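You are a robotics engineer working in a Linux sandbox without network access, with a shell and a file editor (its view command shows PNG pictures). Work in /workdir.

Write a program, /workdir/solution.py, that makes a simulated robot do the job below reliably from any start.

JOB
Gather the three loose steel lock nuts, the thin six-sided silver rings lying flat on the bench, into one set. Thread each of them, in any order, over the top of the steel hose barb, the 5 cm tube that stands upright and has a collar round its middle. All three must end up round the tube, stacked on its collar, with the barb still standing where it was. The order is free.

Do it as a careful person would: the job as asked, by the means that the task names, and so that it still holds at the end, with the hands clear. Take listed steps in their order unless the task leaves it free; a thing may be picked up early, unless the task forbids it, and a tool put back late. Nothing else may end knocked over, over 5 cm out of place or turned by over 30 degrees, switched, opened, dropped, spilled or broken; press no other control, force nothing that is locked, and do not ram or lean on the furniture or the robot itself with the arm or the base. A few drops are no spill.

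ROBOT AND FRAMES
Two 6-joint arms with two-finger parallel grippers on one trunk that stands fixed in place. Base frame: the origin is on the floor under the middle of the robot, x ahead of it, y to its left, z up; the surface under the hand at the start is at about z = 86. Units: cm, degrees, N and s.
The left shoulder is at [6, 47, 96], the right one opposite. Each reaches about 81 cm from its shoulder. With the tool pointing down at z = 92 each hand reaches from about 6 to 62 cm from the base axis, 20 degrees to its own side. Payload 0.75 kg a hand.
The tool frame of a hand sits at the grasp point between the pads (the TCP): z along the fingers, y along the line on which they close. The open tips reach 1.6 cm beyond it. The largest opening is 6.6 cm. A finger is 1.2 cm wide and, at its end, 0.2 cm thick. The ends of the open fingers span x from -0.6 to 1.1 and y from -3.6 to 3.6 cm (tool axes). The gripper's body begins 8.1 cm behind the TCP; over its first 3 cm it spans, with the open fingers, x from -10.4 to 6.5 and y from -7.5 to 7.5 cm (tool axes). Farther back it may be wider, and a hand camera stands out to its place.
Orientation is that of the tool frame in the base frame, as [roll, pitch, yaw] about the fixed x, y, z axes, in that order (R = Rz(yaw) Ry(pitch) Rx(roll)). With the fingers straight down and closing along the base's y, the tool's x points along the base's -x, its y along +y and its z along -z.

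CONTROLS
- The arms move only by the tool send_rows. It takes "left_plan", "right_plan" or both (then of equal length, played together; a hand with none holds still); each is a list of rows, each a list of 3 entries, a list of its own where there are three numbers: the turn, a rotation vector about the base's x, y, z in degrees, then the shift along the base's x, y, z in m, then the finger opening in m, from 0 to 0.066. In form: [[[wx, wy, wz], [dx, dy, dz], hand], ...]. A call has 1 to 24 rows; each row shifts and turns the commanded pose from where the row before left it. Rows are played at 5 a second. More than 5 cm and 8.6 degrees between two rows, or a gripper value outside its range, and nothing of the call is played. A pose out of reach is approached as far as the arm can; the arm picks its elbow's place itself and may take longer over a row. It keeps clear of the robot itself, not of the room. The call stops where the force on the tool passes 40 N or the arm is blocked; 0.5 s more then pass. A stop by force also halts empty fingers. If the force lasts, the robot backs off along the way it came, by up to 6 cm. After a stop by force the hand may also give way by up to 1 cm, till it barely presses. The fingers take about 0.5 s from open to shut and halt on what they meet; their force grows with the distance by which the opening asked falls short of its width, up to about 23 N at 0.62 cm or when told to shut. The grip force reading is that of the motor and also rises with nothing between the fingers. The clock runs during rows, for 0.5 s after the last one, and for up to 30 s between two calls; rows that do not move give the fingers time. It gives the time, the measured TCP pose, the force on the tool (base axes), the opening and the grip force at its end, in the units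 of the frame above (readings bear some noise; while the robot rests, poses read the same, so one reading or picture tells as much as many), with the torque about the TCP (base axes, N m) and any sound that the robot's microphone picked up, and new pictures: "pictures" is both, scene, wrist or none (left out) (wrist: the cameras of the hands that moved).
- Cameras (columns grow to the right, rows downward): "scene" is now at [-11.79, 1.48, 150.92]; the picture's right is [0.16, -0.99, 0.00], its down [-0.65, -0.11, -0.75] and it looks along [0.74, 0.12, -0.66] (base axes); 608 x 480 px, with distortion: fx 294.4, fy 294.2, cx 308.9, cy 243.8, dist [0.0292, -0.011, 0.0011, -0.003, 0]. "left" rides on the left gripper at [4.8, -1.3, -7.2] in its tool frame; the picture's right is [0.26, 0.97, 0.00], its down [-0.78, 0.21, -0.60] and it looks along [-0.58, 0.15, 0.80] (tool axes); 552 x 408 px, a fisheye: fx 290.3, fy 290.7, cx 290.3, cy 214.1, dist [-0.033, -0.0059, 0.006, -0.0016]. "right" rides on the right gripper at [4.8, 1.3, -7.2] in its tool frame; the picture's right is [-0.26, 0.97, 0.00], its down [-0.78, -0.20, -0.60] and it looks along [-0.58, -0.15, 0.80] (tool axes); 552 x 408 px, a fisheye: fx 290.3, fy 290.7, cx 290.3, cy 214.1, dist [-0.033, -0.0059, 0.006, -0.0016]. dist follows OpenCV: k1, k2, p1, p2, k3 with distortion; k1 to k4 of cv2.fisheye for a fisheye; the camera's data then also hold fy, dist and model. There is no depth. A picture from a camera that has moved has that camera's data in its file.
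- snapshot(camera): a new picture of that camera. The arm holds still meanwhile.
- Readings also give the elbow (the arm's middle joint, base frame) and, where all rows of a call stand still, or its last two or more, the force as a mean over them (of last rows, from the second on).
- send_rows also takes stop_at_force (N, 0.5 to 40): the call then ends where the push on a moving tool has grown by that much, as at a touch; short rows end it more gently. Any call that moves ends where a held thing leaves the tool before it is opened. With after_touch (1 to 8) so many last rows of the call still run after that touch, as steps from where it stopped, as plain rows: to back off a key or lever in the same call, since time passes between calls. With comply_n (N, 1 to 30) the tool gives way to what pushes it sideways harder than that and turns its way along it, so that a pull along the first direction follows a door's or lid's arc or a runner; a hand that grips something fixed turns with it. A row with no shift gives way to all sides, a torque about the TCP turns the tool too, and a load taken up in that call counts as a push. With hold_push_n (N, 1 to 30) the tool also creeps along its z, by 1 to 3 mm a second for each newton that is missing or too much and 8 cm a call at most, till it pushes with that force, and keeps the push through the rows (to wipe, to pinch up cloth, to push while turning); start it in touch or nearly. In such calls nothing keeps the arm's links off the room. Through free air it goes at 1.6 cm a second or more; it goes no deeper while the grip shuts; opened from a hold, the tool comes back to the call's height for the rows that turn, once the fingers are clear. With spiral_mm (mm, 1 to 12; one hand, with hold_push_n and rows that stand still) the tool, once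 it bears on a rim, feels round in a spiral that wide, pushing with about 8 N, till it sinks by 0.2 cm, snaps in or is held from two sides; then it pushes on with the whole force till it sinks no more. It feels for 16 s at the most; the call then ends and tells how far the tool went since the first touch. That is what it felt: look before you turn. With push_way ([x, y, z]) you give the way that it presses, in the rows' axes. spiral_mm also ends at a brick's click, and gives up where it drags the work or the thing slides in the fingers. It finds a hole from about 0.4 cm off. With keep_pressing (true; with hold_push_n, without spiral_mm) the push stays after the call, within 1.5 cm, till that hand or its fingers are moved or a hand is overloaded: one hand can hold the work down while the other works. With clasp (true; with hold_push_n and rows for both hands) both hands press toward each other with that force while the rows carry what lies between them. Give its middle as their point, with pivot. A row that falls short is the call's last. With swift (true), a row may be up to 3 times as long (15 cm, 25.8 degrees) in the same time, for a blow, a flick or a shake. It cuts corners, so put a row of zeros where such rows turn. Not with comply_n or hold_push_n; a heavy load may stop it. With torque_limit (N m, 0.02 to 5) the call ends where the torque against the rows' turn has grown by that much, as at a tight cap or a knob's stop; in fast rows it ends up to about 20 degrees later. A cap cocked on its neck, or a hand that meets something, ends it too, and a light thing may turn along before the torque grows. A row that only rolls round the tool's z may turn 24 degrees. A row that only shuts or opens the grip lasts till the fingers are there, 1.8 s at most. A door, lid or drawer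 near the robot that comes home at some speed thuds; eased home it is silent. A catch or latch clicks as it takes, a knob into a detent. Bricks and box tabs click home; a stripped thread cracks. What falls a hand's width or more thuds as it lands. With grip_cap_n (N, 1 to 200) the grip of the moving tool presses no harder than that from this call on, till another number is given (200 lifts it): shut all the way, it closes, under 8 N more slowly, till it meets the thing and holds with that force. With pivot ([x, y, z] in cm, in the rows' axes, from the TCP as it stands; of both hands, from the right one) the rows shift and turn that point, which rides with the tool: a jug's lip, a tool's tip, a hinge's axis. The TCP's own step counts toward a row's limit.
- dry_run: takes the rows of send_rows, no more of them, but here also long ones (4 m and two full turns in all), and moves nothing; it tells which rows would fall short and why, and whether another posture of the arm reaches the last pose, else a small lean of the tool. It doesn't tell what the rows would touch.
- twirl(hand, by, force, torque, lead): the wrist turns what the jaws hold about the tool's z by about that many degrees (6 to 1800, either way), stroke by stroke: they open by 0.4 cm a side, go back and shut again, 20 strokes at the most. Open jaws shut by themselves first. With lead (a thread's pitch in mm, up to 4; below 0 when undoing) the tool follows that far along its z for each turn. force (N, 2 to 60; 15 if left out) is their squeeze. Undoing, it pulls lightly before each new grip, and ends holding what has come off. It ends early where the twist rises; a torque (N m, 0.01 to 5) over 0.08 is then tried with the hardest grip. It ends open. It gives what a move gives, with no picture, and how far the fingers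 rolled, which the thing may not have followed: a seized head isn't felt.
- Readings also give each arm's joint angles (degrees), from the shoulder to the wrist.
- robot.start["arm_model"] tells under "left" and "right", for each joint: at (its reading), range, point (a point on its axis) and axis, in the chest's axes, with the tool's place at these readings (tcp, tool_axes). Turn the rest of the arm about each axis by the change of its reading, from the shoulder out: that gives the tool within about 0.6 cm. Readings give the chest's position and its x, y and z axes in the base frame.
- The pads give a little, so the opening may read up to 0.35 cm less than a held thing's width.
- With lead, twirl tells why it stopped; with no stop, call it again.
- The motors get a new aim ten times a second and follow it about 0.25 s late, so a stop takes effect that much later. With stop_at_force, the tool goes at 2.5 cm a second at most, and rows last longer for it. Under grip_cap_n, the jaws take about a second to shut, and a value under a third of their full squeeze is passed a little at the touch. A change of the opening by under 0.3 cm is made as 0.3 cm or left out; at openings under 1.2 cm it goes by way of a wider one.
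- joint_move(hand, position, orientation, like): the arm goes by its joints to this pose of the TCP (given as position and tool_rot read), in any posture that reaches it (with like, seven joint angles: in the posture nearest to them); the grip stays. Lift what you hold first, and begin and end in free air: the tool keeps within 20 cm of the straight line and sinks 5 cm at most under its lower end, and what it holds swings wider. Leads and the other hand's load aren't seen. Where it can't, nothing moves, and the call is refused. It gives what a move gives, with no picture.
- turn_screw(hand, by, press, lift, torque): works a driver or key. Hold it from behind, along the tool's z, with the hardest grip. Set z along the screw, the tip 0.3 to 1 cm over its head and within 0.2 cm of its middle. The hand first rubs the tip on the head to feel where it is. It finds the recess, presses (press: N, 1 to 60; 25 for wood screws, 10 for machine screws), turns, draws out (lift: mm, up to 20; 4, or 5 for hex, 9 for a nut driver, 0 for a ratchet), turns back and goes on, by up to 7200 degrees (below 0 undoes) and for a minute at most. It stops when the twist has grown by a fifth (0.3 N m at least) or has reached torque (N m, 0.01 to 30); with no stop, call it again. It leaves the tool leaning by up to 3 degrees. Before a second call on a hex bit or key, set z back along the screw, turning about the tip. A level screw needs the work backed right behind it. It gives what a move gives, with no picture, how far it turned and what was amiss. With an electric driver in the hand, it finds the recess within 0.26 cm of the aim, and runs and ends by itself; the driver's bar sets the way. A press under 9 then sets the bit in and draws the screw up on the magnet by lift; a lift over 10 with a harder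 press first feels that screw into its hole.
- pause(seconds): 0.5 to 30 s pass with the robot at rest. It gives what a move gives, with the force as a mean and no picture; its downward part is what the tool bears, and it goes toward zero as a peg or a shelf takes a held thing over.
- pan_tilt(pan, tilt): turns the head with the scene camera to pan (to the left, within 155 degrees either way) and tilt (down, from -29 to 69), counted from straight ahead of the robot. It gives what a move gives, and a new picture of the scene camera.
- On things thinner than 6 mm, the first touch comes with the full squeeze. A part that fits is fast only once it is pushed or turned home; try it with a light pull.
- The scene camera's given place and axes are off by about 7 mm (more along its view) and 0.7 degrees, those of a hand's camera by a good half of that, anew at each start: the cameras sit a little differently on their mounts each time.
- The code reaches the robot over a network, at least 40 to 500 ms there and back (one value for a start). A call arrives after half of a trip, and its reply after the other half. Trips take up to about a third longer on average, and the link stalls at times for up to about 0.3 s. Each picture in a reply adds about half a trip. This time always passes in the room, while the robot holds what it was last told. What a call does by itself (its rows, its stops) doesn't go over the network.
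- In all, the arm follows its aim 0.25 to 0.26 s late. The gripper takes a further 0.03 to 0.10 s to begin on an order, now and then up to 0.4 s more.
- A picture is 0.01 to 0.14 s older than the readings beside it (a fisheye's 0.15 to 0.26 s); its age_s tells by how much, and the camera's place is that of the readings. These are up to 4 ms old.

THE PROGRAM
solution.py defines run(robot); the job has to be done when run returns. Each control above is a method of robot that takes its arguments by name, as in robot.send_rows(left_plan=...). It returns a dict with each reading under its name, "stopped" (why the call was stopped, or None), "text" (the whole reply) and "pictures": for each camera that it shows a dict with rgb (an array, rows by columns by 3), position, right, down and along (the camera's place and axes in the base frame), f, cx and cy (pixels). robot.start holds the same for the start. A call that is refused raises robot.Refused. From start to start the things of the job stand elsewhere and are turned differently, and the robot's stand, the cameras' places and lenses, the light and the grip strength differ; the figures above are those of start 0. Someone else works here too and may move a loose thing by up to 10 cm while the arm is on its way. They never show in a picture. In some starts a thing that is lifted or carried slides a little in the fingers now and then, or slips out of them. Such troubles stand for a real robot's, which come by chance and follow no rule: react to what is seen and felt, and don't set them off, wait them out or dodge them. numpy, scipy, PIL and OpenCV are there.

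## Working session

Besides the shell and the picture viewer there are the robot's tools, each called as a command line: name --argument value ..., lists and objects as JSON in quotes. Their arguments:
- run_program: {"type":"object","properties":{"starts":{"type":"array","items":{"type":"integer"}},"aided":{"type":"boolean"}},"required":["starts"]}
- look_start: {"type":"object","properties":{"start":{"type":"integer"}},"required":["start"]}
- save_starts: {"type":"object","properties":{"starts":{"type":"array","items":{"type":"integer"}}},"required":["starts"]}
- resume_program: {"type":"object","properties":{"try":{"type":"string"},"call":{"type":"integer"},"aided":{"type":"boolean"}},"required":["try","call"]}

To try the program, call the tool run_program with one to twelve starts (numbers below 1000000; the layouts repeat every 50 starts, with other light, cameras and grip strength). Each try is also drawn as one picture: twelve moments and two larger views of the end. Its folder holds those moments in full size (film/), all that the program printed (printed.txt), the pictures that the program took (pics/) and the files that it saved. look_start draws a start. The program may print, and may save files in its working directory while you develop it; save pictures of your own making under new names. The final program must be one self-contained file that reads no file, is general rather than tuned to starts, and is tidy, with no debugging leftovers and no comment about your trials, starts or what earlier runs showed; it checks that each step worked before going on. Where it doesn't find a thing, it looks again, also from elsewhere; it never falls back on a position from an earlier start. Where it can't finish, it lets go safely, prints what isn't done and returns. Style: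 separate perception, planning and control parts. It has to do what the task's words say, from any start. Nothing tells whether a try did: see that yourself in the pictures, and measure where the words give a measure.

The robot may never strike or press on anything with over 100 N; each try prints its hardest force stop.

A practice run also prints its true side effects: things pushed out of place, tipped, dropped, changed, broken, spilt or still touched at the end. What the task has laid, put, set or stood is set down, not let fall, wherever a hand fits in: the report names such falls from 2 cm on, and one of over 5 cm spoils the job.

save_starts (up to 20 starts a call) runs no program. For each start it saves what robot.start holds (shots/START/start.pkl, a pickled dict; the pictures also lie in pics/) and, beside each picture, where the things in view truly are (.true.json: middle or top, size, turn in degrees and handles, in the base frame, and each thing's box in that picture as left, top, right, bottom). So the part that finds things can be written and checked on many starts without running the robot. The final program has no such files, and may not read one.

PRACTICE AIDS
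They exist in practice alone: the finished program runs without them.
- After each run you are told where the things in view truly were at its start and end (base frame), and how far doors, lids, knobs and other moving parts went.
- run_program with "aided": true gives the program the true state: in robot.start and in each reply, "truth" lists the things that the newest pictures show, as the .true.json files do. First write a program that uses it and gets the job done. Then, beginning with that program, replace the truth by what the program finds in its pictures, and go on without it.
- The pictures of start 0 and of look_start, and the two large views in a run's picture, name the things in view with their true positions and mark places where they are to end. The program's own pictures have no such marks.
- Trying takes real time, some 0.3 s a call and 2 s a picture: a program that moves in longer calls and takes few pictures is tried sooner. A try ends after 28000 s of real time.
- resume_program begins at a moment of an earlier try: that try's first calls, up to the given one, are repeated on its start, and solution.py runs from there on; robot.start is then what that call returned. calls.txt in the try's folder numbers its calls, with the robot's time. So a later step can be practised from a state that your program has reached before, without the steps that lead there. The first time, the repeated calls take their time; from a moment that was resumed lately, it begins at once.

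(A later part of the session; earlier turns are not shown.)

```bash
cd /workdir; ls; ls runs shots | head -80; cat kin.py cam.py
```

```text
an1.py
an2.py
an3.py
ba2.py
cam.py
crop.py
dims.py
fing.py
kin.py
lay.py
lay2.py
mont.py
pics
runs
shots
solution.py
start0
v
runs:
003_start0
004_start8
005_start8
006_start8

shots:
0
1
10
11
12
13
14
15
16
17
18
19
2
20
21
22
23
24
25
26
27
28
29
3
4
5
6
7
8
9
import numpy as np
from scipy.spatial.transform import Rotation as Rot
def rot(r): return Rot.from_euler('xyz',r,degrees=True).as_matrix()
def rv(v): return Rot.from_rotvec(v).as_matrix()
def lg(R): return Rot.from_matrix(R).as_rotvec()
IDX=[0,1,3,4,5,6]
class Kin:
    def __init__(s,start,h):
        m=start['arm_model'][h]
        s.q0=np.radians(m['at'])[IDX]; s.pt=np.array(m['point'])[IDX]+[0,0,96]; s.ax=np.array(m['axis'])[IDX]
        s.ax/=np.linalg.norm(s.ax,axis=1)[:,None]
        s.p0=np.array(m['tcp'])+[0,0,96]; s.R0=Rot.from_matrix(np.array(m['tool_axes']).T).as_matrix()
    def fk(s,q,jac=False):
        R=np.eye(3);t=np.zeros(3);A=[];P=[]
        for i in range(6):
            A.append(R@s.ax[i]);P.append(R@s.pt[i]+t)
            Ri=rv(s.ax[i]*(q[i]-s.q0[i])); t=t+R@(s.pt[i]-Ri@s.pt[i]); R=R@Ri
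        p=R@s.p0+t
        if not jac: return p,R@s.R0
        A=np.array(A);P=np.array(P)
        return p,R@s.R0,np.vstack([np.cross(A,p-P).T,A.T])
    def ik(s,p,R,q):
        q=np.array(q,float)
        for _ in range(30):
            p1,R1,J=s.fk(q,True); e=np.r_[p-p1,lg(R@R1.T)]
            q+=np.linalg.solve(J,e)
            if np.abs(e).max()<1e-7: break
        return q
import numpy as np, cv2
from kin import *
class Cam:
    def __init__(s,p):
        s.rgb=p['rgb']; s.t=np.array(p['position'],float)
        s.R=Rot.from_matrix(np.array([p['right'],p['down'],p['along']]).T).as_matrix()
        s.f=np.array([p['f'],p['fy']]); s.c=np.array([p['cx'],p['cy']]); s.k=np.array(p['dist'])
    def pix(s,X):
        r=np.hypot(X[...,0],X[...,1])+1e-12; th=np.arctan2(r,X[...,2]); t2=th*th;k=s.k
        d=th*(1+t2*(k[0]+t2*(k[1]+t2*(k[2]+t2*k[3]))))
        return X[...,:2]*(d/r)[...,None]*s.f+s.c
    def proj(s,X,R=None,t=None):
        if R is None: R,t=s.R,s.t
        return s.pix((np.asarray(X,float)-t)@R)
    def rayc(s,uv):
        m=(np.asarray(uv,float)-s.c)/s.f; d=np.hypot(m[...,0],m[...,1])+1e-12; th=d.copy();k=s.k
        for _ in range(8):
            t2=th*th; th=d/(1+t2*(k[0]+t2*(k[1]+t2*(k[2]+t2*k[3]))))
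        return np.concatenate([m*(np.sin(th)/d)[...,None],np.cos(th)[...,None]],-1)
    def hit(s,uv,z,R=None,t=None):
        if R is None: R,t=s.R,s.t
        d=s.rayc(uv)@R.T
        return t+d*((z-t[2])/d[...,2])[...,None]
def ortho(c,ctr,half,res,z=86.,img=None):
    n=int(round(half/res)); g=np.arange(-n,n+1)*res
    X,Y=np.meshgrid(g+ctr[0],g+ctr[1]); uv=c.proj(np.dstack([X,Y,np.full_like(X,z)])).astype(np.float32)
    return cv2.remap(c.rgb if img is None else img,uv[...,0],uv[...,1],cv2.INTER_LINEAR),uv
def texture(c):
    g=c.rgb.astype(np.float32).mean(2); b=cv2.GaussianBlur(g,(0,0),1.5)
    ok=(b>0.4*np.percentile(b,70))&(b<245)
    ok=cv2.erode(ok.astype(np.uint8),np.ones((11,11),np.uint8),borderValue=0)
    l=np.log(g+10); t=cv2.GaussianBlur(l,(0,0),0.7)-cv2.GaussianBlur(l,(0,0),2.5)
    return np.clip(t,-.04,.04),ok
def match(a,b,search=10,res=0.05,half=11,P=16,step=20):
    ctr=(a.t[:2]+b.t[:2])/2+[3,0]
    out=[]; ims=[]
    for c in (a,b):
        if not hasattr(c,'tex'): c.tex=texture(c)
        t,uv=ortho(c,ctr,half,res,img=c.tex[0]); ok,_=ortho(c,ctr,half,res,img=c.tex[1]); ims.append((t,ok))
    (A,oa),(B,ob)=ims; n=A.shape[0]; m=P+search; pa=[];pb=[]
    for i in range(m,n-m,step):
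        for j in range(m,n-m,step):
            if oa[i-P:i+P+1,j-P:j+P+1].min()==0 or ob[i-P:i+P+1,j-P:j+P+1].min()==0: continue
            S=cv2.matchTemplate(B[i-m:i+m+1,j-m:j+m+1],A[i-P:i+P+1,j-P:j+P+1],cv2.TM_CCOEFF_NORMED)
            _,v,_,(x,y)=cv2.minMaxLoc(S)
            if v<0.45 or min(x,y)==0 or max(x,y)==2*search: continue
            w=S[y-1:y+2,x-1:x+2]; g=np.array([w[1,2]-w[1,0],w[2,1]-w[0,1]])/2
            hxy=(w[2,2]+w[0,0]-w[0,2]-w[2,0])/4
            H=np.array([[w[1,2]+w[1,0]-2*w[1,1],hxy],[hxy,w[2,1]+w[0,1]-2*w[1,1]]])
            if np.linalg.eigvalsh(H).max()>-0.01: continue
            d=-np.linalg.solve(H,g)
            p=np.array([j,i])-(n-1)/2
            pa.append(np.r_[ctr+p*res,86]); pb.append(np.r_[ctr+(p+[x-search,y-search]+d)*res,86])
    if not pa: return np.zeros((0,2)),np.zeros((0,2))
    return a.proj(np.array(pa)),b.proj(np.array(pb))
```

```bash
cd /workdir; cat an2.py fing.py dims.py ba2.py solution.py mont.py crop.py
```

```text
import pickle, numpy as np, sys
from kin import *
np.set_printoptions(precision=2,suppress=True,linewidth=200)
if __name__=='__main__': L=pickle.load(open(''+sys.argv[3]+'/log.pkl','rb'))
s=pickle.load(open('shots/8/start.pkl','rb')); K=Kin(s,'right')
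def qof(r,h='right'):
    q=np.radians(r[h+'_joint angles'])[IDX]; qj=q.copy()
    for _ in range(3):
        p,R,J=K.fk(q,True)
        e=np.r_[(r[h+'_position']-p)/0.008,lg(rot(r[h+'_tool_rot'])@R.T)/np.radians(0.03),(qj-q)/np.radians(0.03)]
        A=np.vstack([J[:3]/0.008,J[3:]/np.radians(0.03),np.eye(6)/np.radians(0.03)])
        q=q+np.linalg.lstsq(A,e,rcond=None)[0]
    return q
if __name__=='__main__':
  q0=L[0][1]
  for i,(tag,qc,r) in enumerate(L[:int(sys.argv[2])]):
    if i<int(sys.argv[1]): continue
    q=qof(r)
    print(tag.ljust(7),np.degrees(q-q0),np.degrees(qc-q),r['right_ft_force'],r['right_wrist_torque'],r['t'])
import pickle, numpy as np, cv2, json
from cam import *
from scipy.optimize import least_squares
from scipy.ndimage import map_coordinates
np.set_printoptions(precision=3,suppress=True,linewidth=200)
def loadpic(path):
    p=json.load(open(path.replace('.png','.json'))); p['rgb']=cv2.imread(path)[...,::-1].copy(); return p
data=[]
for i in range(30):
    s=pickle.load(open(f'shots/{i}/start.pkl','rb'))
    for h in('left','right'):
        if (i,h)==(28,'left'): continue
        c=Cam(s['pictures'][h]); Rt=rot(s[h+'_tool_rot']); c.t=Rt.T@(c.t-s[h+'_position']); c.R=Rt.T@c.R
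        data.append((i,h,c,s[h+'_width']))
print({(tuple(d[2].f),tuple(d[2].c),tuple(d[2].k)) for d in data})
def lines(m,w):
    xa,xb,z,th,sx2,sy2,sx3,sy3,zb=m; P=[];T=[]
    for s in(-1,1):
        y=s*w/2
        A=np.array([xa,y,z]);B=np.array([xb,y,zb]);A2=np.array([xa,y+s*th,z])
        for a,d,rng,sg in[(A,B-A,np.linspace(.2,.8,8),1),(B,np.array([sx2,s*sy2,-1]),np.linspace(.3,3,14),1),(A2,np.array([sx3,s*sy3,-1]),np.linspace(.3,2.5,14),-1)]:
            P+=list(a+rng[:,None]*d); T+=[d*sg*s]*len(rng)
    return np.array(P),np.array(T)
def pose(c,x): return rv(np.radians(x[3:]))@c.R,c.t+x[:3]
def find(c,x,m,w,reach):
    P,T=lines(m,w); R,t=pose(c,x); u=c.proj(P,R,t); tg=c.proj(P+T*.01,R,t)-u; tg/=np.linalg.norm(tg,axis=1)[:,None]
    n=np.c_[-tg[:,1],tg[:,0]]; k=np.arange(-reach,reach+.01,.25)
    g=cv2.GaussianBlur(c.rgb.astype(np.float32).mean(2),(0,0),.7)
    S=u[:,None]+k[None,:,None]*n[:,None]; f=lambda S: map_coordinates(g,[S[...,1],S[...,0]],order=1)
    a,b=f(S+n[:,None]*.75),f(S-n[:,None]*.75); D=a-b
    j=np.clip(D.argmax(1),1,len(k)-2); r=np.arange(len(u)); den=D[r,j-1]+D[r,j+1]-2*D[r,j]
    o=k[j]+.25*np.clip((D[r,j-1]-D[r,j+1])/(2*np.minimum(den,-1e-6)),-1,1)
    return u+o[:,None]*n,n,D[r,j]
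m=np.array([.826,-.153,1.6,.2,-.348,.093,.207,.413,1.6]); X=np.zeros((len(data),6)); sig=np.array([.3,.3,.3,.4,.4,.4])
for k,(i,h,c,w) in enumerate(data):
    P,T=lines(m,w); u=c.proj(P); tg=c.proj(P+T*.01)-u; tg/=np.linalg.norm(tg,axis=1)[:,None]; n=np.c_[-tg[:,1],tg[:,0]]
    g=np.log(cv2.GaussianBlur(c.rgb.astype(np.float32).mean(2),(0,0),1.5)+20); f=lambda S: map_coordinates(g,[S[...,1],S[...,0]],order=1)
    G=np.stack(np.meshgrid(*[np.arange(-1.2,1.21,.1)]*3),-1).reshape(-1,3)
    U=c.proj(P[None]-G[:,None]); X[k,:3]=G[(f(U+2*n)-f(U-2*n)).sum(1).argmax()]
for it,reach in enumerate([6,4,3,3]):
    O=[find(c,X[k],m,w,reach) for k,(i,h,c,w) in enumerate(data)]
    def r1(k,x,m):
        i,h,c,w=data[k]; return np.r_[((c.proj(lines(m,w)[0],*pose(c,x))-O[k][0])*O[k][1]).sum(1)/.5]
    for _ in range(4):
        H=np.eye(9)*1e-3;g=np.zeros(9);st=[];E=[]
        for k in range(len(data)):
            z=np.r_[X[k],m]; r=r1(k,z[:6],z[6:]); w=1/np.sqrt(1+(r/(reach/2))**2); E.append(np.median(abs(r))*.5)
            J=np.array([(r1(k,(z+e)[:6],(z+e)[6:])-r)/1e-4 for e in np.eye(15)*1e-4]).T*w[:,None]; r=r*w
            A=J[:,:6].T@J[:,:6]+np.diag(sig**-2); B=J[:,:6].T@J[:,6:]; a=J[:,:6].T@r+X[k]/sig**2
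            H+=J[:,6:].T@J[:,6:]-B.T@np.linalg.solve(A,B); g+=J[:,6:].T@r-B.T@np.linalg.solve(A,a); st.append((A,B,a))
        dm=-np.linalg.solve(H,g); m=m+dm
        for k,(A,B,a) in enumerate(st): X[k]-=np.linalg.solve(A,a+B@dm)
    print(m,np.mean(E),np.max(E))
for h in('left','right'):
    Y=X[[d[1]==h for d in data]]; print(h,Y.mean(0),Y.std(0),abs(Y).max(0))
c=data[1][2]; im=cv2.resize(c.rgb[...,::-1],None,fx=3,fy=3,interpolation=cv2.INTER_CUBIC)
for u in c.proj(lines(m,6.6)[0],*pose(c,X[1])): cv2.circle(im,tuple(np.round(u*3+1).astype(int)),1,(0,255,0),-1)
cv2.imwrite('v/a.png',im[300:1000,300:1500])
import pickle, numpy as np, cv2
from cam import *
from crop import crop
from scipy.ndimage import map_coordinates
from scipy.optimize import least_squares
np.set_printoptions(precision=3,suppress=True,linewidth=200)
F,C=pickle.load(open('runs/006_start8/ba.pkl','rb'))
def edges(c,P,T,reach,pol):
    u=c.proj(P); tg=c.proj(P+T*.01)-u; tg/=np.linalg.norm(tg,axis=1)[:,None]; n=np.c_[-tg[:,1],tg[:,0]]
    k=np.arange(-reach,reach+.01,.25); S=u[:,None]+k[None,:,None]*n[:,None]
    im=c.rgb.astype(np.float32)
    f=lambda S: np.stack([map_coordinates(im[...,ch],[S[...,1],S[...,0]],order=3) for ch in range(3)],-1)
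    D=np.linalg.norm(f(S+n[:,None]*.6)-f(S-n[:,None]*.6),axis=-1)
    j=np.clip(D.argmax(1),1,len(k)-2); r=np.arange(len(u)); den=D[r,j-1]+D[r,j+1]-2*D[r,j]
    o=k[j]+.25*np.clip((D[r,j-1]-D[r,j+1])/(2*np.minimum(den,-1e-6)),-1,1)
    return u+o[:,None]*n,n,D[r,j]
def circ(ctr,r,a): return np.c_[ctr[0]+r*np.cos(a),ctr[1]+r*np.sin(a),np.full(len(a),ctr[2])],np.c_[-np.sin(a),np.cos(a),0*a]
# bore centre by hand-free search
def model(m,c):
    x,y,zt,rb,rt,zc,rc,rr,rs,rf=m; az=np.arctan2(c.t[1]-y,c.t[0]-x); a=np.linspace(0,2*np.pi,32,endpoint=False)
    L=[circ([x,y,zt],rb,a),circ([x,y,zt],rt,a),circ([x,y,zc],rc,az+np.r_[np.linspace(.9,1.9,8),-np.linspace(.9,1.9,8)])]
    if np.hypot(c.t[0]-x,c.t[1]-y)>0.7*(c.t[2]-zt):
      D=np.hypot(c.t[0]-x,c.t[1]-y)
      for r,zs in[(rs,np.linspace(89,89.6,4)),(rf,np.linspace(86.6,88,5))]:
        for s in(-1,1):
            b=az+s*np.arccos(r/D); L.append((np.c_[np.full(len(zs),x+r*np.cos(b)),np.full(len(zs),y+r*np.sin(b)),zs],np.tile([0,0,1.],(len(zs),1))))
    return np.vstack([l[0] for l in L]),np.vstack([l[1] for l in L])
# initial: triangulate from two hand-picked pixels
V=C[:13]
def tri(obs):
    A=np.zeros((3,3));b=np.zeros(3)
    for c,uv in obs:
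        d=c.R@c.rayc(np.array(uv,float)); M=np.eye(3)-np.outer(d,d);A+=M;b+=M@c.t
    return np.linalg.solve(A,b)
p=tri([(C[6],[282-100+410/4,150-100+620/4]),(C[8],[255-100+442/4,130-100+744/4]),(C[0],[293.5,103.5])]); print(p)
m=np.array([p[0],p[1],p[2],.33,.5,88.6,.9,.6,.52,.7])
for reach in[2.5,2,1.5,1.5]:
    O=[edges(c,*model(m,c),reach,0) for c in V]
    f=lambda m: np.concatenate([((c.proj(model(m,c)[0])-o[0])*o[1]).sum(1)*np.minimum(o[2]/30,1) for c,o in zip(V,O)])
    r=least_squares(f,m,loss='soft_l1',f_scale=.3); m=r.x; print(m,np.median(abs(r.fun)))
for c,o,fn in zip(V,O,F):
    def g(d):
        P=model(m,c)[0]+d; return (((c.proj(P)-o[0])*o[1]).sum(1)*np.minimum(o[2]/30,1))[:80]
    d=least_squares(g,np.zeros(3),loss='soft_l1',f_scale=.3).x; print(fn[-13:],'single view shift mm',d*10)
T=[]
for i in[4,6,8]:
    c=C[i]; u0=c.proj([m[0],m[1],88.8]); im=crop(c.rgb[...,::-1].copy(),*u0,100,3)
    P=np.vstack([model(m,c)[0]]+[circ([m[0],m[1],z],.6,np.linspace(0,6.28,40))[0] for z in(90.45,89.8)])
    for u in c.proj(P): cv2.circle(im,tuple(np.round((u-u0+100)*3+1).astype(int)),1,(0,255,0),-1)
    T.append(im[:,120:480])
cv2.imwrite('v/a.png',cv2.resize(np.hstack(T),None,fx=1.5,fy=1.5))
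T=[cv2.resize(ortho(C[i],ctr,1.6,.02,86.4)[0][...,::-1],None,fx=2,fy=2) for i,ctr in[(13,(30.6,-20.1)),(14,(30.6,-20.1)),(15,(33.8,-15.9)),(17,(33.8,-15.9)),(18,(33.8,-15.9)),(20,(33.8,-15.9))]]
cv2.imwrite('v/b.png',np.hstack(T))
import numpy as np, sys, glob, json, cv2, pickle
from cam import *
np.set_printoptions(precision=3,suppress=True,linewidth=200)
def loadpic(path):
    p=json.load(open(path.replace('.png','.json'))); p['rgb']=cv2.imread(path)[...,::-1].copy(); return p
F=sorted(glob.glob(sys.argv[1]+'/pics/*_right.png'))[1:int(sys.argv[2])]
C=[Cam(loadpic(f)) for f in F]; N=len(C)
R0=[c.R.copy() for c in C]; t0=[c.t.copy() for c in C]; f0=C[0].f.copy();c0=C[0].c.copy();k0=C[0].k.copy()
pairs=[(i,i+1) for i in range(N-1)]+[(i,i+2) for i in range(N-2)]+[(2,i) for i in range(5,N)]
x=np.zeros(N*6+4); FREE=float(sys.argv[3])
def seti(y):
    for c in C: c.f=f0*(1+y[0]/100); c.c=c0+y[1:3]; c.k=k0+[y[3]/100,0,0,0]
for it in range(4):
    M=[(i,j)+match(C[i],C[j],search=[22,10,4,3][it]) for i,j in pairs]
    M=[m for m in M if len(m[2])>15]
    for k in range(6):
        H=np.zeros((6*N+4,)*2); g=np.zeros(6*N+4); X=x[:-4].reshape(N,6); E=[]
        for (i,j,ua,ub) in M:
            def f(z):
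                seti(z[12:]); Ri,ti=rv(np.radians(z[3:6]))@R0[i],t0[i]+z[:3]; Rj,tj=rv(np.radians(z[9:12]))@R0[j],t0[j]+z[6:9]
                return (C[j].proj(C[i].hit(ua,86,Ri,ti),Rj,tj)-ub).ravel()
            z=np.r_[X[i],X[j],x[-4:]]; r0=f(z); e=np.hypot(r0[::2],r0[1::2]); E+=list(e); ww=np.repeat(1/np.sqrt(1+(e/max(.3,[4,1,.3,.3][it]*.7**k))**2),2)
            J=np.array([(f(z+1e-4*e_)-r0)/1e-4 for e_ in np.eye(16)]).T*ww[:,None]
            ix=np.r_[6*i:6*i+6,6*j:6*j+6,6*N:6*N+4]; H[np.ix_(ix,ix)]+=J.T@J; g[ix]+=J.T@(r0*ww)
        W=np.diag(np.r_[np.tile([.3,.3,.3,.03,.03,.03],N)**2*.1,[(1e-3 if FREE and it>0 else 1e8)]*4])
        W[:-4,:-4]+=np.kron(np.eye(N)-1/N,np.diag([1,1,1,.1,.1,.1])**2)
        x=x-np.linalg.solve(H+W,g+W@x)
    seti(x[-4:])
    for i in range(N): C[i].R,C[i].t=rv(np.radians(x[6*i+3:6*i+6]))@R0[i],t0[i]+x[6*i:6*i+3]
    print('matches',np.mean([len(m[2]) for m in M]),len(M),'med err',np.median(E),x[-4:])
for i in range(N): print(F[i][-13:],t0[i],x[6*i:6*i+6])
pickle.dump((F,C),open(sys.argv[1]+'/ba.pkl','wb'))
import numpy as np
from scipy.spatial.transform import Rotation as Rot
def rot(r): return Rot.from_euler('xyz',r,degrees=True).as_matrix()
def rv(v): return Rot.from_rotvec(v).as_matrix()
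def lg(R): return Rot.from_matrix(R).as_rotvec()
IDX=[0,1,3,4,5,6]
class Kin:
    def __init__(s,start,h):
        m=start['arm_model'][h]
        s.q0=np.radians(m['at'])[IDX]; s.pt=np.array(m['point'])[IDX]+[0,0,96]; s.ax=np.array(m['axis'])[IDX]
        s.ax/=np.linalg.norm(s.ax,axis=1)[:,None]
        s.p0=np.array(m['tcp'])+[0,0,96]; s.R0=Rot.from_matrix(np.array(m['tool_axes']).T).as_matrix()
    def fk(s,q,jac=False):
        R=np.eye(3);t=np.zeros(3);A=[];P=[]
        for i in range(6):
            A.append(R@s.ax[i]);P.append(R@s.pt[i]+t)
            Ri=rv(s.ax[i]*(q[i]-s.q0[i])); t=t+R@(s.pt[i]-Ri@s.pt[i]); R=R@Ri
        p=R@s.p0+t
        if not jac: return p,R@s.R0
        A=np.array(A);P=np.array(P)
        return p,R@s.R0,np.vstack([np.cross(A,p-P).T,A.T])
    def ik(s,p,R,q):
        q=np.array(q,float)
        for _ in range(30):
            p1,R1,J=s.fk(q,True); e=np.r_[p-p1,lg(R@R1.T)]
            q+=np.linalg.solve(J,e)
            if np.abs(e).max()<1e-7: break
        return q
import pickle
LOG=[]
def run(robot):
    S={'r':robot.start}
    cmd={h:[np.array(robot.start[h+'_position']),rot(robot.start[h+'_tool_rot'])] for h in('left','right')}
    def log(tag,r):
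        S['r']=r; LOG.append((tag,r)); print(tag,r['right_position'],r['right_tool_rot'],r['left_position'],r['stopped'])
    def move(h,p,R,w,pic=True,tag=''):
        p0,R0=cmd[h]; d=np.array(p)-p0; v=np.degrees(lg(R@R0.T))
        n=int(max(1,np.ceil(np.linalg.norm(d)/2.5),np.ceil(np.linalg.norm(v)/7)))
        rows=[[list(v/n),list(d/n/100),w]]*n+[[[0,0,0],[0,0,0],w]]*3
        cmd[h]=[np.array(p,float),R]
        log(tag,robot.send_rows(**{h+'_plan':rows},**({'pictures':'wrist'} if pic else {})))
    D=rot([180,0,180])
    def O(yaw,tilt): return rv(np.radians([0,0,yaw]))@rv(np.radians([0,-tilt,0]))@D
    B=np.array([31.7,-8,91.1]); N=np.array([30.6,-20.1,86.2])
    h='right'
    for dz,yaw,tilt,back in [(9,0,0,0),(6,0,0,0),(3,0,0,0),(1,0,0,0),(-1,0,0,0),(3,20,10,0),(1,40,20,0),(1,50,35,0),(0,50,45,-1),(3,70,20,0),(3,90,0,0),(3,60,-15,0),(6,20,-10,0)]:
        R=O(yaw,tilt); move(h,B+[0,0,dz]-R[:,2]*back,R,0.066,tag='barb')
    move(h,[31,-14,97],D,0.066,tag='mid')
    for dz,yaw,tilt in [(9,0,0),(6,0,0),(4,0,0),(3,10,0),(4,30,10),(4,50,25),(4,30,-15),(8,10,0)]:
        move(h,N+[0,0,dz],O(yaw,tilt),0.066,tag='nut')
    move(h,[33,-6,100],D,0.066,pic=False)
    for w in [0.066,0.05,0.035,0.026,0.018,0.01,0]: move(h,[33,-6,100],D,w,tag='width')
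    move(h,[33,-6,100],O(-45,0),0.018,pic=False)
    move('left',[26,12,104],O(-45,30),0.066,tag='look')
    move('left',[27,6,104],O(-60,60),0.066,tag='look')
    move(h,[33,-6,100],O(30,0),0.018,pic=False)
    log('look',robot.snapshot(camera='left'))
    move('left',[27,4,101],O(-60,60),0.066,tag='look')
    log('look',robot.snapshot(camera='scene'))
    pickle.dump(LOG,open('log.pkl','wb'))
import sys, cv2, numpy as np
def mont(files, out, cols=3, scale=1.0, labels=True):
    ims=[cv2.imread(f) for f in files]
    h=max(i.shape[0] for i in ims); w=max(i.shape[1] for i in ims)
    rows=(len(ims)+cols-1)//cols
    M=np.zeros((rows*h,cols*w,3),np.uint8)
    for k,i in enumerate(ims):
        r,c=divmod(k,cols); M[r*h:r*h+i.shape[0],c*w:c*w+i.shape[1]]=i
        if labels: cv2.putText(M,files[k][-34:],(c*w+4,r*h+14),0,0.45,(0,255,255),1)
    if scale!=1: M=cv2.resize(M,None,fx=scale,fy=scale,interpolation=cv2.INTER_AREA if scale<1 else cv2.INTER_CUBIC)
    cv2.imwrite(out,M)
if __name__=='__main__':
    mont(sys.argv[4:],sys.argv[1],int(sys.argv[2]),float(sys.argv[3]))
import sys, cv2, numpy as np
def crop(im,u,v,r,s):
    M=np.float32([[s,0,-(u-r)*s+ (s-1)/2],[0,s,-(v-r)*s+(s-1)/2]])
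    return cv2.warpAffine(im,M,(int(2*r*s),int(2*r*s)),flags=cv2.INTER_CUBIC)
if __name__=='__main__':
    out=sys.argv[1]; r=int(sys.argv[2]); s=int(sys.argv[3]); a=sys.argv[4:]
    cv2.imwrite(out,np.hstack([crop(cv2.imread(a[i]),float(a[i+1]),float(a[i+2]),r,s) for i in range(0,len(a),3)]))
```

```bash
cd /workdir; ls runs/006_start8/pics | head -80; python mont.py v/a.png 3 1 runs/006_start8/pics/00{1,2,3,4,5,6}_right.png; python mont.py v/b.png 3 1 runs/006_start8/pics/0{15,16,17,18,19,20}_right.png; cat runs/006_start8/printed.txt | head -50; cat shots/8/pics/*right*.true.json | head -60
```

```text
000_left.json
000_left.png
000_right.json
000_right.png
000_scene.json
000_scene.png
001_right.json
001_right.png
002_right.json
002_right.png
003_right.json
003_right.png
005_right.json
005_right.png
006_right.json
006_right.png
007_right.json
007_right.png
009_right.json
009_right.png
010_right.json
010_right.png
011_right.json
011_right.png
013_right.json
013_right.png
014_right.json
014_right.png
015_right.json
015_right.png
017_right.json
017_right.png
018_right.json
018_right.png
019_right.json
019_right.png
021_right.json
021_right.png
022_right.json
022_right.png
023_right.json
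023_right.png
025_right.json
025_right.png
026_right.json
026_right.png
027_right.json
027_right.png
029_right.json
029_right.png
031_right.json
031_right.png
033_right.json
033_right.png
034_right.json
034_right.png
035_right.json
035_right.png
037_right.json
037_right.png
038_right.json
038_right.png
039_right.json
039_right.png
042_left.json
042_left.png
044_left.json
044_left.png
047_left.json
047_left.png
barb [31.55, -8.24, 100.38] [179.8, 0.3, 179.9] [32.88, 13.2, 101.9] None
barb [31.69, -8.02, 97.88] [179.4, 0.6, 179.9] [32.88, 13.21, 101.89] None
barb [31.66, -8.06, 94.87] [179.4, 0.5, 179.9] [32.87, 13.22, 101.88] None
barb [31.61, -8.08, 92.9] [179.4, 0.5, -180.0] [32.87, 13.22, 101.87] None
barb [31.61, -8.09, 90.9] [179.4, 0.5, -180.0] [32.87, 13.23, 101.87] None
barb [31.7, -8.2, 92.96] [-179.5, 8.5, -160.1] [32.86, 13.22, 101.84] None
barb [31.58, -8.12, 91.05] [179.8, 18.4, -139.6] [32.86, 13.22, 101.84] None
barb [31.57, -8.15, 91.19] [179.6, 33.3, -129.6] [32.85, 13.23, 101.84] None
barb [32.28, -7.63, 90.8] [179.3, 45.1, -130.1] [32.85, 13.23, 101.84] None
barb [31.45, -8.31, 94.4] [178.8, 19.8, -110.0] [32.85, 13.23, 101.84] None
barb [31.65, -8.3, 94.43] [178.4, 0.4, -90.4] [32.86, 13.23, 101.85] None
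barb [31.48, -8.19, 94.44] [179.0, -15.1, -119.6] [32.87, 13.22, 101.86] None
barb [31.65, -7.99, 95.8] [-179.2, -11.6, -159.8] [32.88, 13.21, 101.87] None
mid [30.95, -13.96, 96.22] [-179.3, -0.8, -179.6] [32.88, 13.2, 101.88] None
nut [30.55, -20.12, 94.76] [-179.6, -0.7, -179.8] [32.89, 13.2, 101.88] None
nut [30.59, -20.08, 93.11] [178.9, 0.6, -179.8] [32.89, 13.19, 101.89] None
nut [30.52, -20.17, 91.12] [178.9, 0.6, -179.8] [32.89, 13.19, 101.89] None
nut [30.6, -20.11, 90.11] [179.2, 0.5, -170.1] [32.9, 13.19, 101.89] None
nut [30.47, -20.27, 89.87] [179.6, 8.6, -150.4] [32.9, 13.19, 101.89] None
nut [30.51, -20.18, 89.98] [178.9, 23.7, -130.2] [32.9, 13.19, 101.89] None
nut [30.37, -20.36, 90.72] [179.1, -14.9, -149.9] [32.9, 13.18, 101.89] None
nut [30.62, -20.19, 93.85] [-179.9, -1.2, -169.7] [32.9, 13.18, 101.89] None
 [32.98, -6.36, 100.21] [179.5, 0.4, -179.8] [32.91, 13.18, 101.89] None
width [32.98, -6.33, 100.23] [179.5, 0.4, -179.8] [32.91, 13.18, 101.89] None
width [33.0, -6.34, 100.22] [179.7, 0.4, -179.8] [32.91, 13.18, 101.89] None
width [32.98, -6.32, 100.23] [179.7, 0.4, -179.8] [32.91, 13.18, 101.89] None
width [33.0, -6.31, 100.22] [179.9, 0.4, -179.8] [32.91, 13.18, 101.89] None
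width [33.02, -6.27, 100.21] [179.8, 0.4, -179.8] [32.91, 13.18, 101.89] None
width [33.03, -6.25, 100.19] [179.8, 0.4, -179.8] [32.91, 13.18, 101.89] None
width [33.02, -6.24, 100.18] [179.8, 0.4, -179.8] [32.91, 13.18, 101.89] None
 [33.02, -6.25, 100.21] [180.0, 0.7, 135.2] [32.91, 13.18, 101.89] None
look [33.01, -6.22, 100.2] [180.0, 0.7, 135.2] [26.07, 11.85, 103.53] None
look [33.01, -6.2, 100.2] [179.9, 0.7, 135.3] [26.94, 6.05, 104.69] None
 [32.93, -6.05, 100.11] [179.6, -0.1, -150.1] [26.94, 6.05, 104.55] None
Traceback (most recent call last):
  File "solution.py", line 57, in run
    log('look',robot.snapshot(camera='left'))
    ~~~^^^^^^^^^^^^^^^^^^^^^^^^^^^^^^^^^^^^^^
  File "solution.py", line 35, in log
    S['r']=r; LOG.append((tag,r)); print(tag,r['right_position'],r['right_tool_rot'],r['left_position'],r['stopped'])
                                             ~^^^^^^^^^^^^^^^^^^
KeyError: 'right_position'
{"time_s": 0.0, "things": [{"name": "steel lock nut", "centre": [39.0, 12.0, 86.2], "size": [2.1, 1.8, 0.4], "yaw": -24.0, "tilt": 0, "foot_top_z": [86.0, 86.4], "box": [533, 94, 552, 121]}, {"name": "steel hose barb", "centre": [31.7, -8.0, 88.6], "size": [1.8, 1.8, 5.1], "yaw": 158.0, "tilt": 0, "foot_top_z": [86.0, 91.1], "box": [345, 41, 383, 71]}, {"name": "steel lock nut", "centre": [30.6, -20.1, 86.2], "size": [2.1, 1.8, 0.4], "yaw": 100.0, "tilt": 0, "foot_top_z": [86.0, 86.4], "box": [188, 69, 215, 97]}, {"name": "steel lock nut", "centre": [30.1, 13.5, 86.2], "size": [2.1, 1.8, 0.4], "yaw": 97.0, "tilt": 0, "foot_top_z": [86.0, 86.4], "box": [535, 8, 565, 46]}, {"name": "parts scale tare button", "centre": [53.9, 26.0, 87.9], "handles": [[53.9, 26.0, 88.1]], "moves": "slides", "axis": [0.0, 0.0, -1.0], "now": -0.0, "shut_open": [0.0, 0.2]},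 {"name": "bronze bush", "centre": [58.3, -4.0, 86.5], "size": [1.2, 1.2, 1.0], "yaw": -90.0, "tilt": 0, "foot_top_z": [86.0, 87.0], "box": [414, 264, 425, 276]}, {"name": "blue plastic cradle", "centre": [59.4, -6.6, 86.4], "size": [2.8, 1.2, 0.7], "yaw": -113.0, "tilt": 0, "foot_top_z": [86.0, 86.7], "box": [389, 273, 411, 286]}, {"name": "threaded brass nipple", "centre": [62.1, -7.7, 86.9], "size": [1.7, 1.5, 1.8], "yaw": 178.0, "tilt": 0, "foot_top_z": [86.0, 87.8], "box": [386, 286, 399, 303]}, {"name": "white flanged bearing", "centre": [60.9, -2.1, 86.4], "size": [1.2, 1.2, 0.8], "yaw": -90.0, "tilt": 0, "foot_top_z": [86.0, 86.8], "box": [426, 273, 435, 283]}, {"name": "white plastic roller", "centre": [62.4, -4.7, 86.5], "size": [2.2, 2.2, 1.0], "yaw": -68.0, "tilt": 0, "foot_top_z": [86.0, 87.0], "box": [404, 281, 421, 295]}, {"name": "brass nozzle", "centre": [59.8, -29.1, 87.1], "size": [1.7, 1.5, 1.5], "yaw": 164.0, "tilt": 0, "foot_top_z": [86.4, 87.9], "box": [233, 307, 245, 319]}, {"name": "green tray for passed parts", "centre": [57.5, -32.5, 87.1], "size": [11.0, 8.5, 2.2], "yaw": -90.0, "tilt": 0, "foot_top_z": [86.0, 88.2], "box": [189, 278, 258, 333]}, {"name": "brass fork contact", "centre": [62.5, 1.8, 86.6], "size": [1.2, 1.3, 4.0], "yaw": -166.0, "tilt": 90, "foot_top_z": [86.0, 87.2], "box": [448, 269, 461, 289]}, {"name": "brass nozzle", "centre": [59.8, -32.4, 87.1], "size": [1.7, 1.5, 1.5], "yaw": -42.0, "tilt": 0, "foot_top_z": [86.4, 87.9], "box": [213, 309, 225, 320]}, {"name": "brass nozzle", "centre": [65.6, -8.4, 86.7], "size": [1.7, 1.5, 1.5], "yaw": -171.0, "tilt": 0, "foot_top_z": [86.0, 87.5], "box": [384, 302, 395, 314]}, {"name": "nickel pipe union", "centre": [63.8, -0.4, 86.7], "size": [1.5, 1.7, 2.2], "yaw": 173.0, "tilt": 98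, "foot_top_z": [85.9, 87.6], "box": [435, 280, 447, 298]}]}[ WARN:0@0.054] global loadsave.cpp:275 findDecoder imread_('runs/006_start8/pics/004_right.png'): can't open/read file: check file path/integrity
Traceback (most recent call last):
  File "/workdir/mont.py", line 13, in <module>
    mont(sys.argv[4:],sys.argv[1],int(sys.argv[2]),float(sys.argv[3]))
    ~~~~^^^^^^^^^^^^^^^^^^^^^^^^^^^^^^^^^^^^^^^^^^^^^^^^^^^^^^^^^^^^^^
  File "/workdir/mont.py", line 4, in mont
    h=max(i.shape[0] for i in ims); w=max(i.shape[1] for i in ims)
  File "/workdir/mont.py", line 4, in <genexpr>
    h=max(i.shape[0] for i in ims); w=max(i.shape[1] for i in ims)
          ^^^^^^^
AttributeError: 'NoneType' object has no attribute 'shape'
[ WARN:0@0.028] global loadsave.cpp:275 findDecoder imread_('runs/006_start8/pics/016_right.png'): can't open/read file: check file path/integrity
[ WARN:0@0.057] global loadsave.cpp:275 findDecoder imread_('runs/006_start8/pics/020_right.png'): can't open/read file: check file path/integrity
Traceback (most recent call last):
  File "/workdir/mont.py", line 13, in <module>
    mont(sys.argv[4:],sys.argv[1],int(sys.argv[2]),float(sys.argv[3]))
    ~~~~^^^^^^^^^^^^^^^^^^^^^^^^^^^^^^^^^^^^^^^^^^^^^^^^^^^^^^^^^^^^^^
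  File "/workdir/mont.py", line 4, in mont
    h=max(i.shape[0] for i in ims); w=max(i.shape[1] for i in ims)
  File "/workdir/mont.py", line 4, in <genexpr>
    h=max(i.shape[0] for i in ims); w=max(i.shape[1] for i in ims)
          ^^^^^^^
AttributeError: 'NoneType' object has no attribute 'shape'
```

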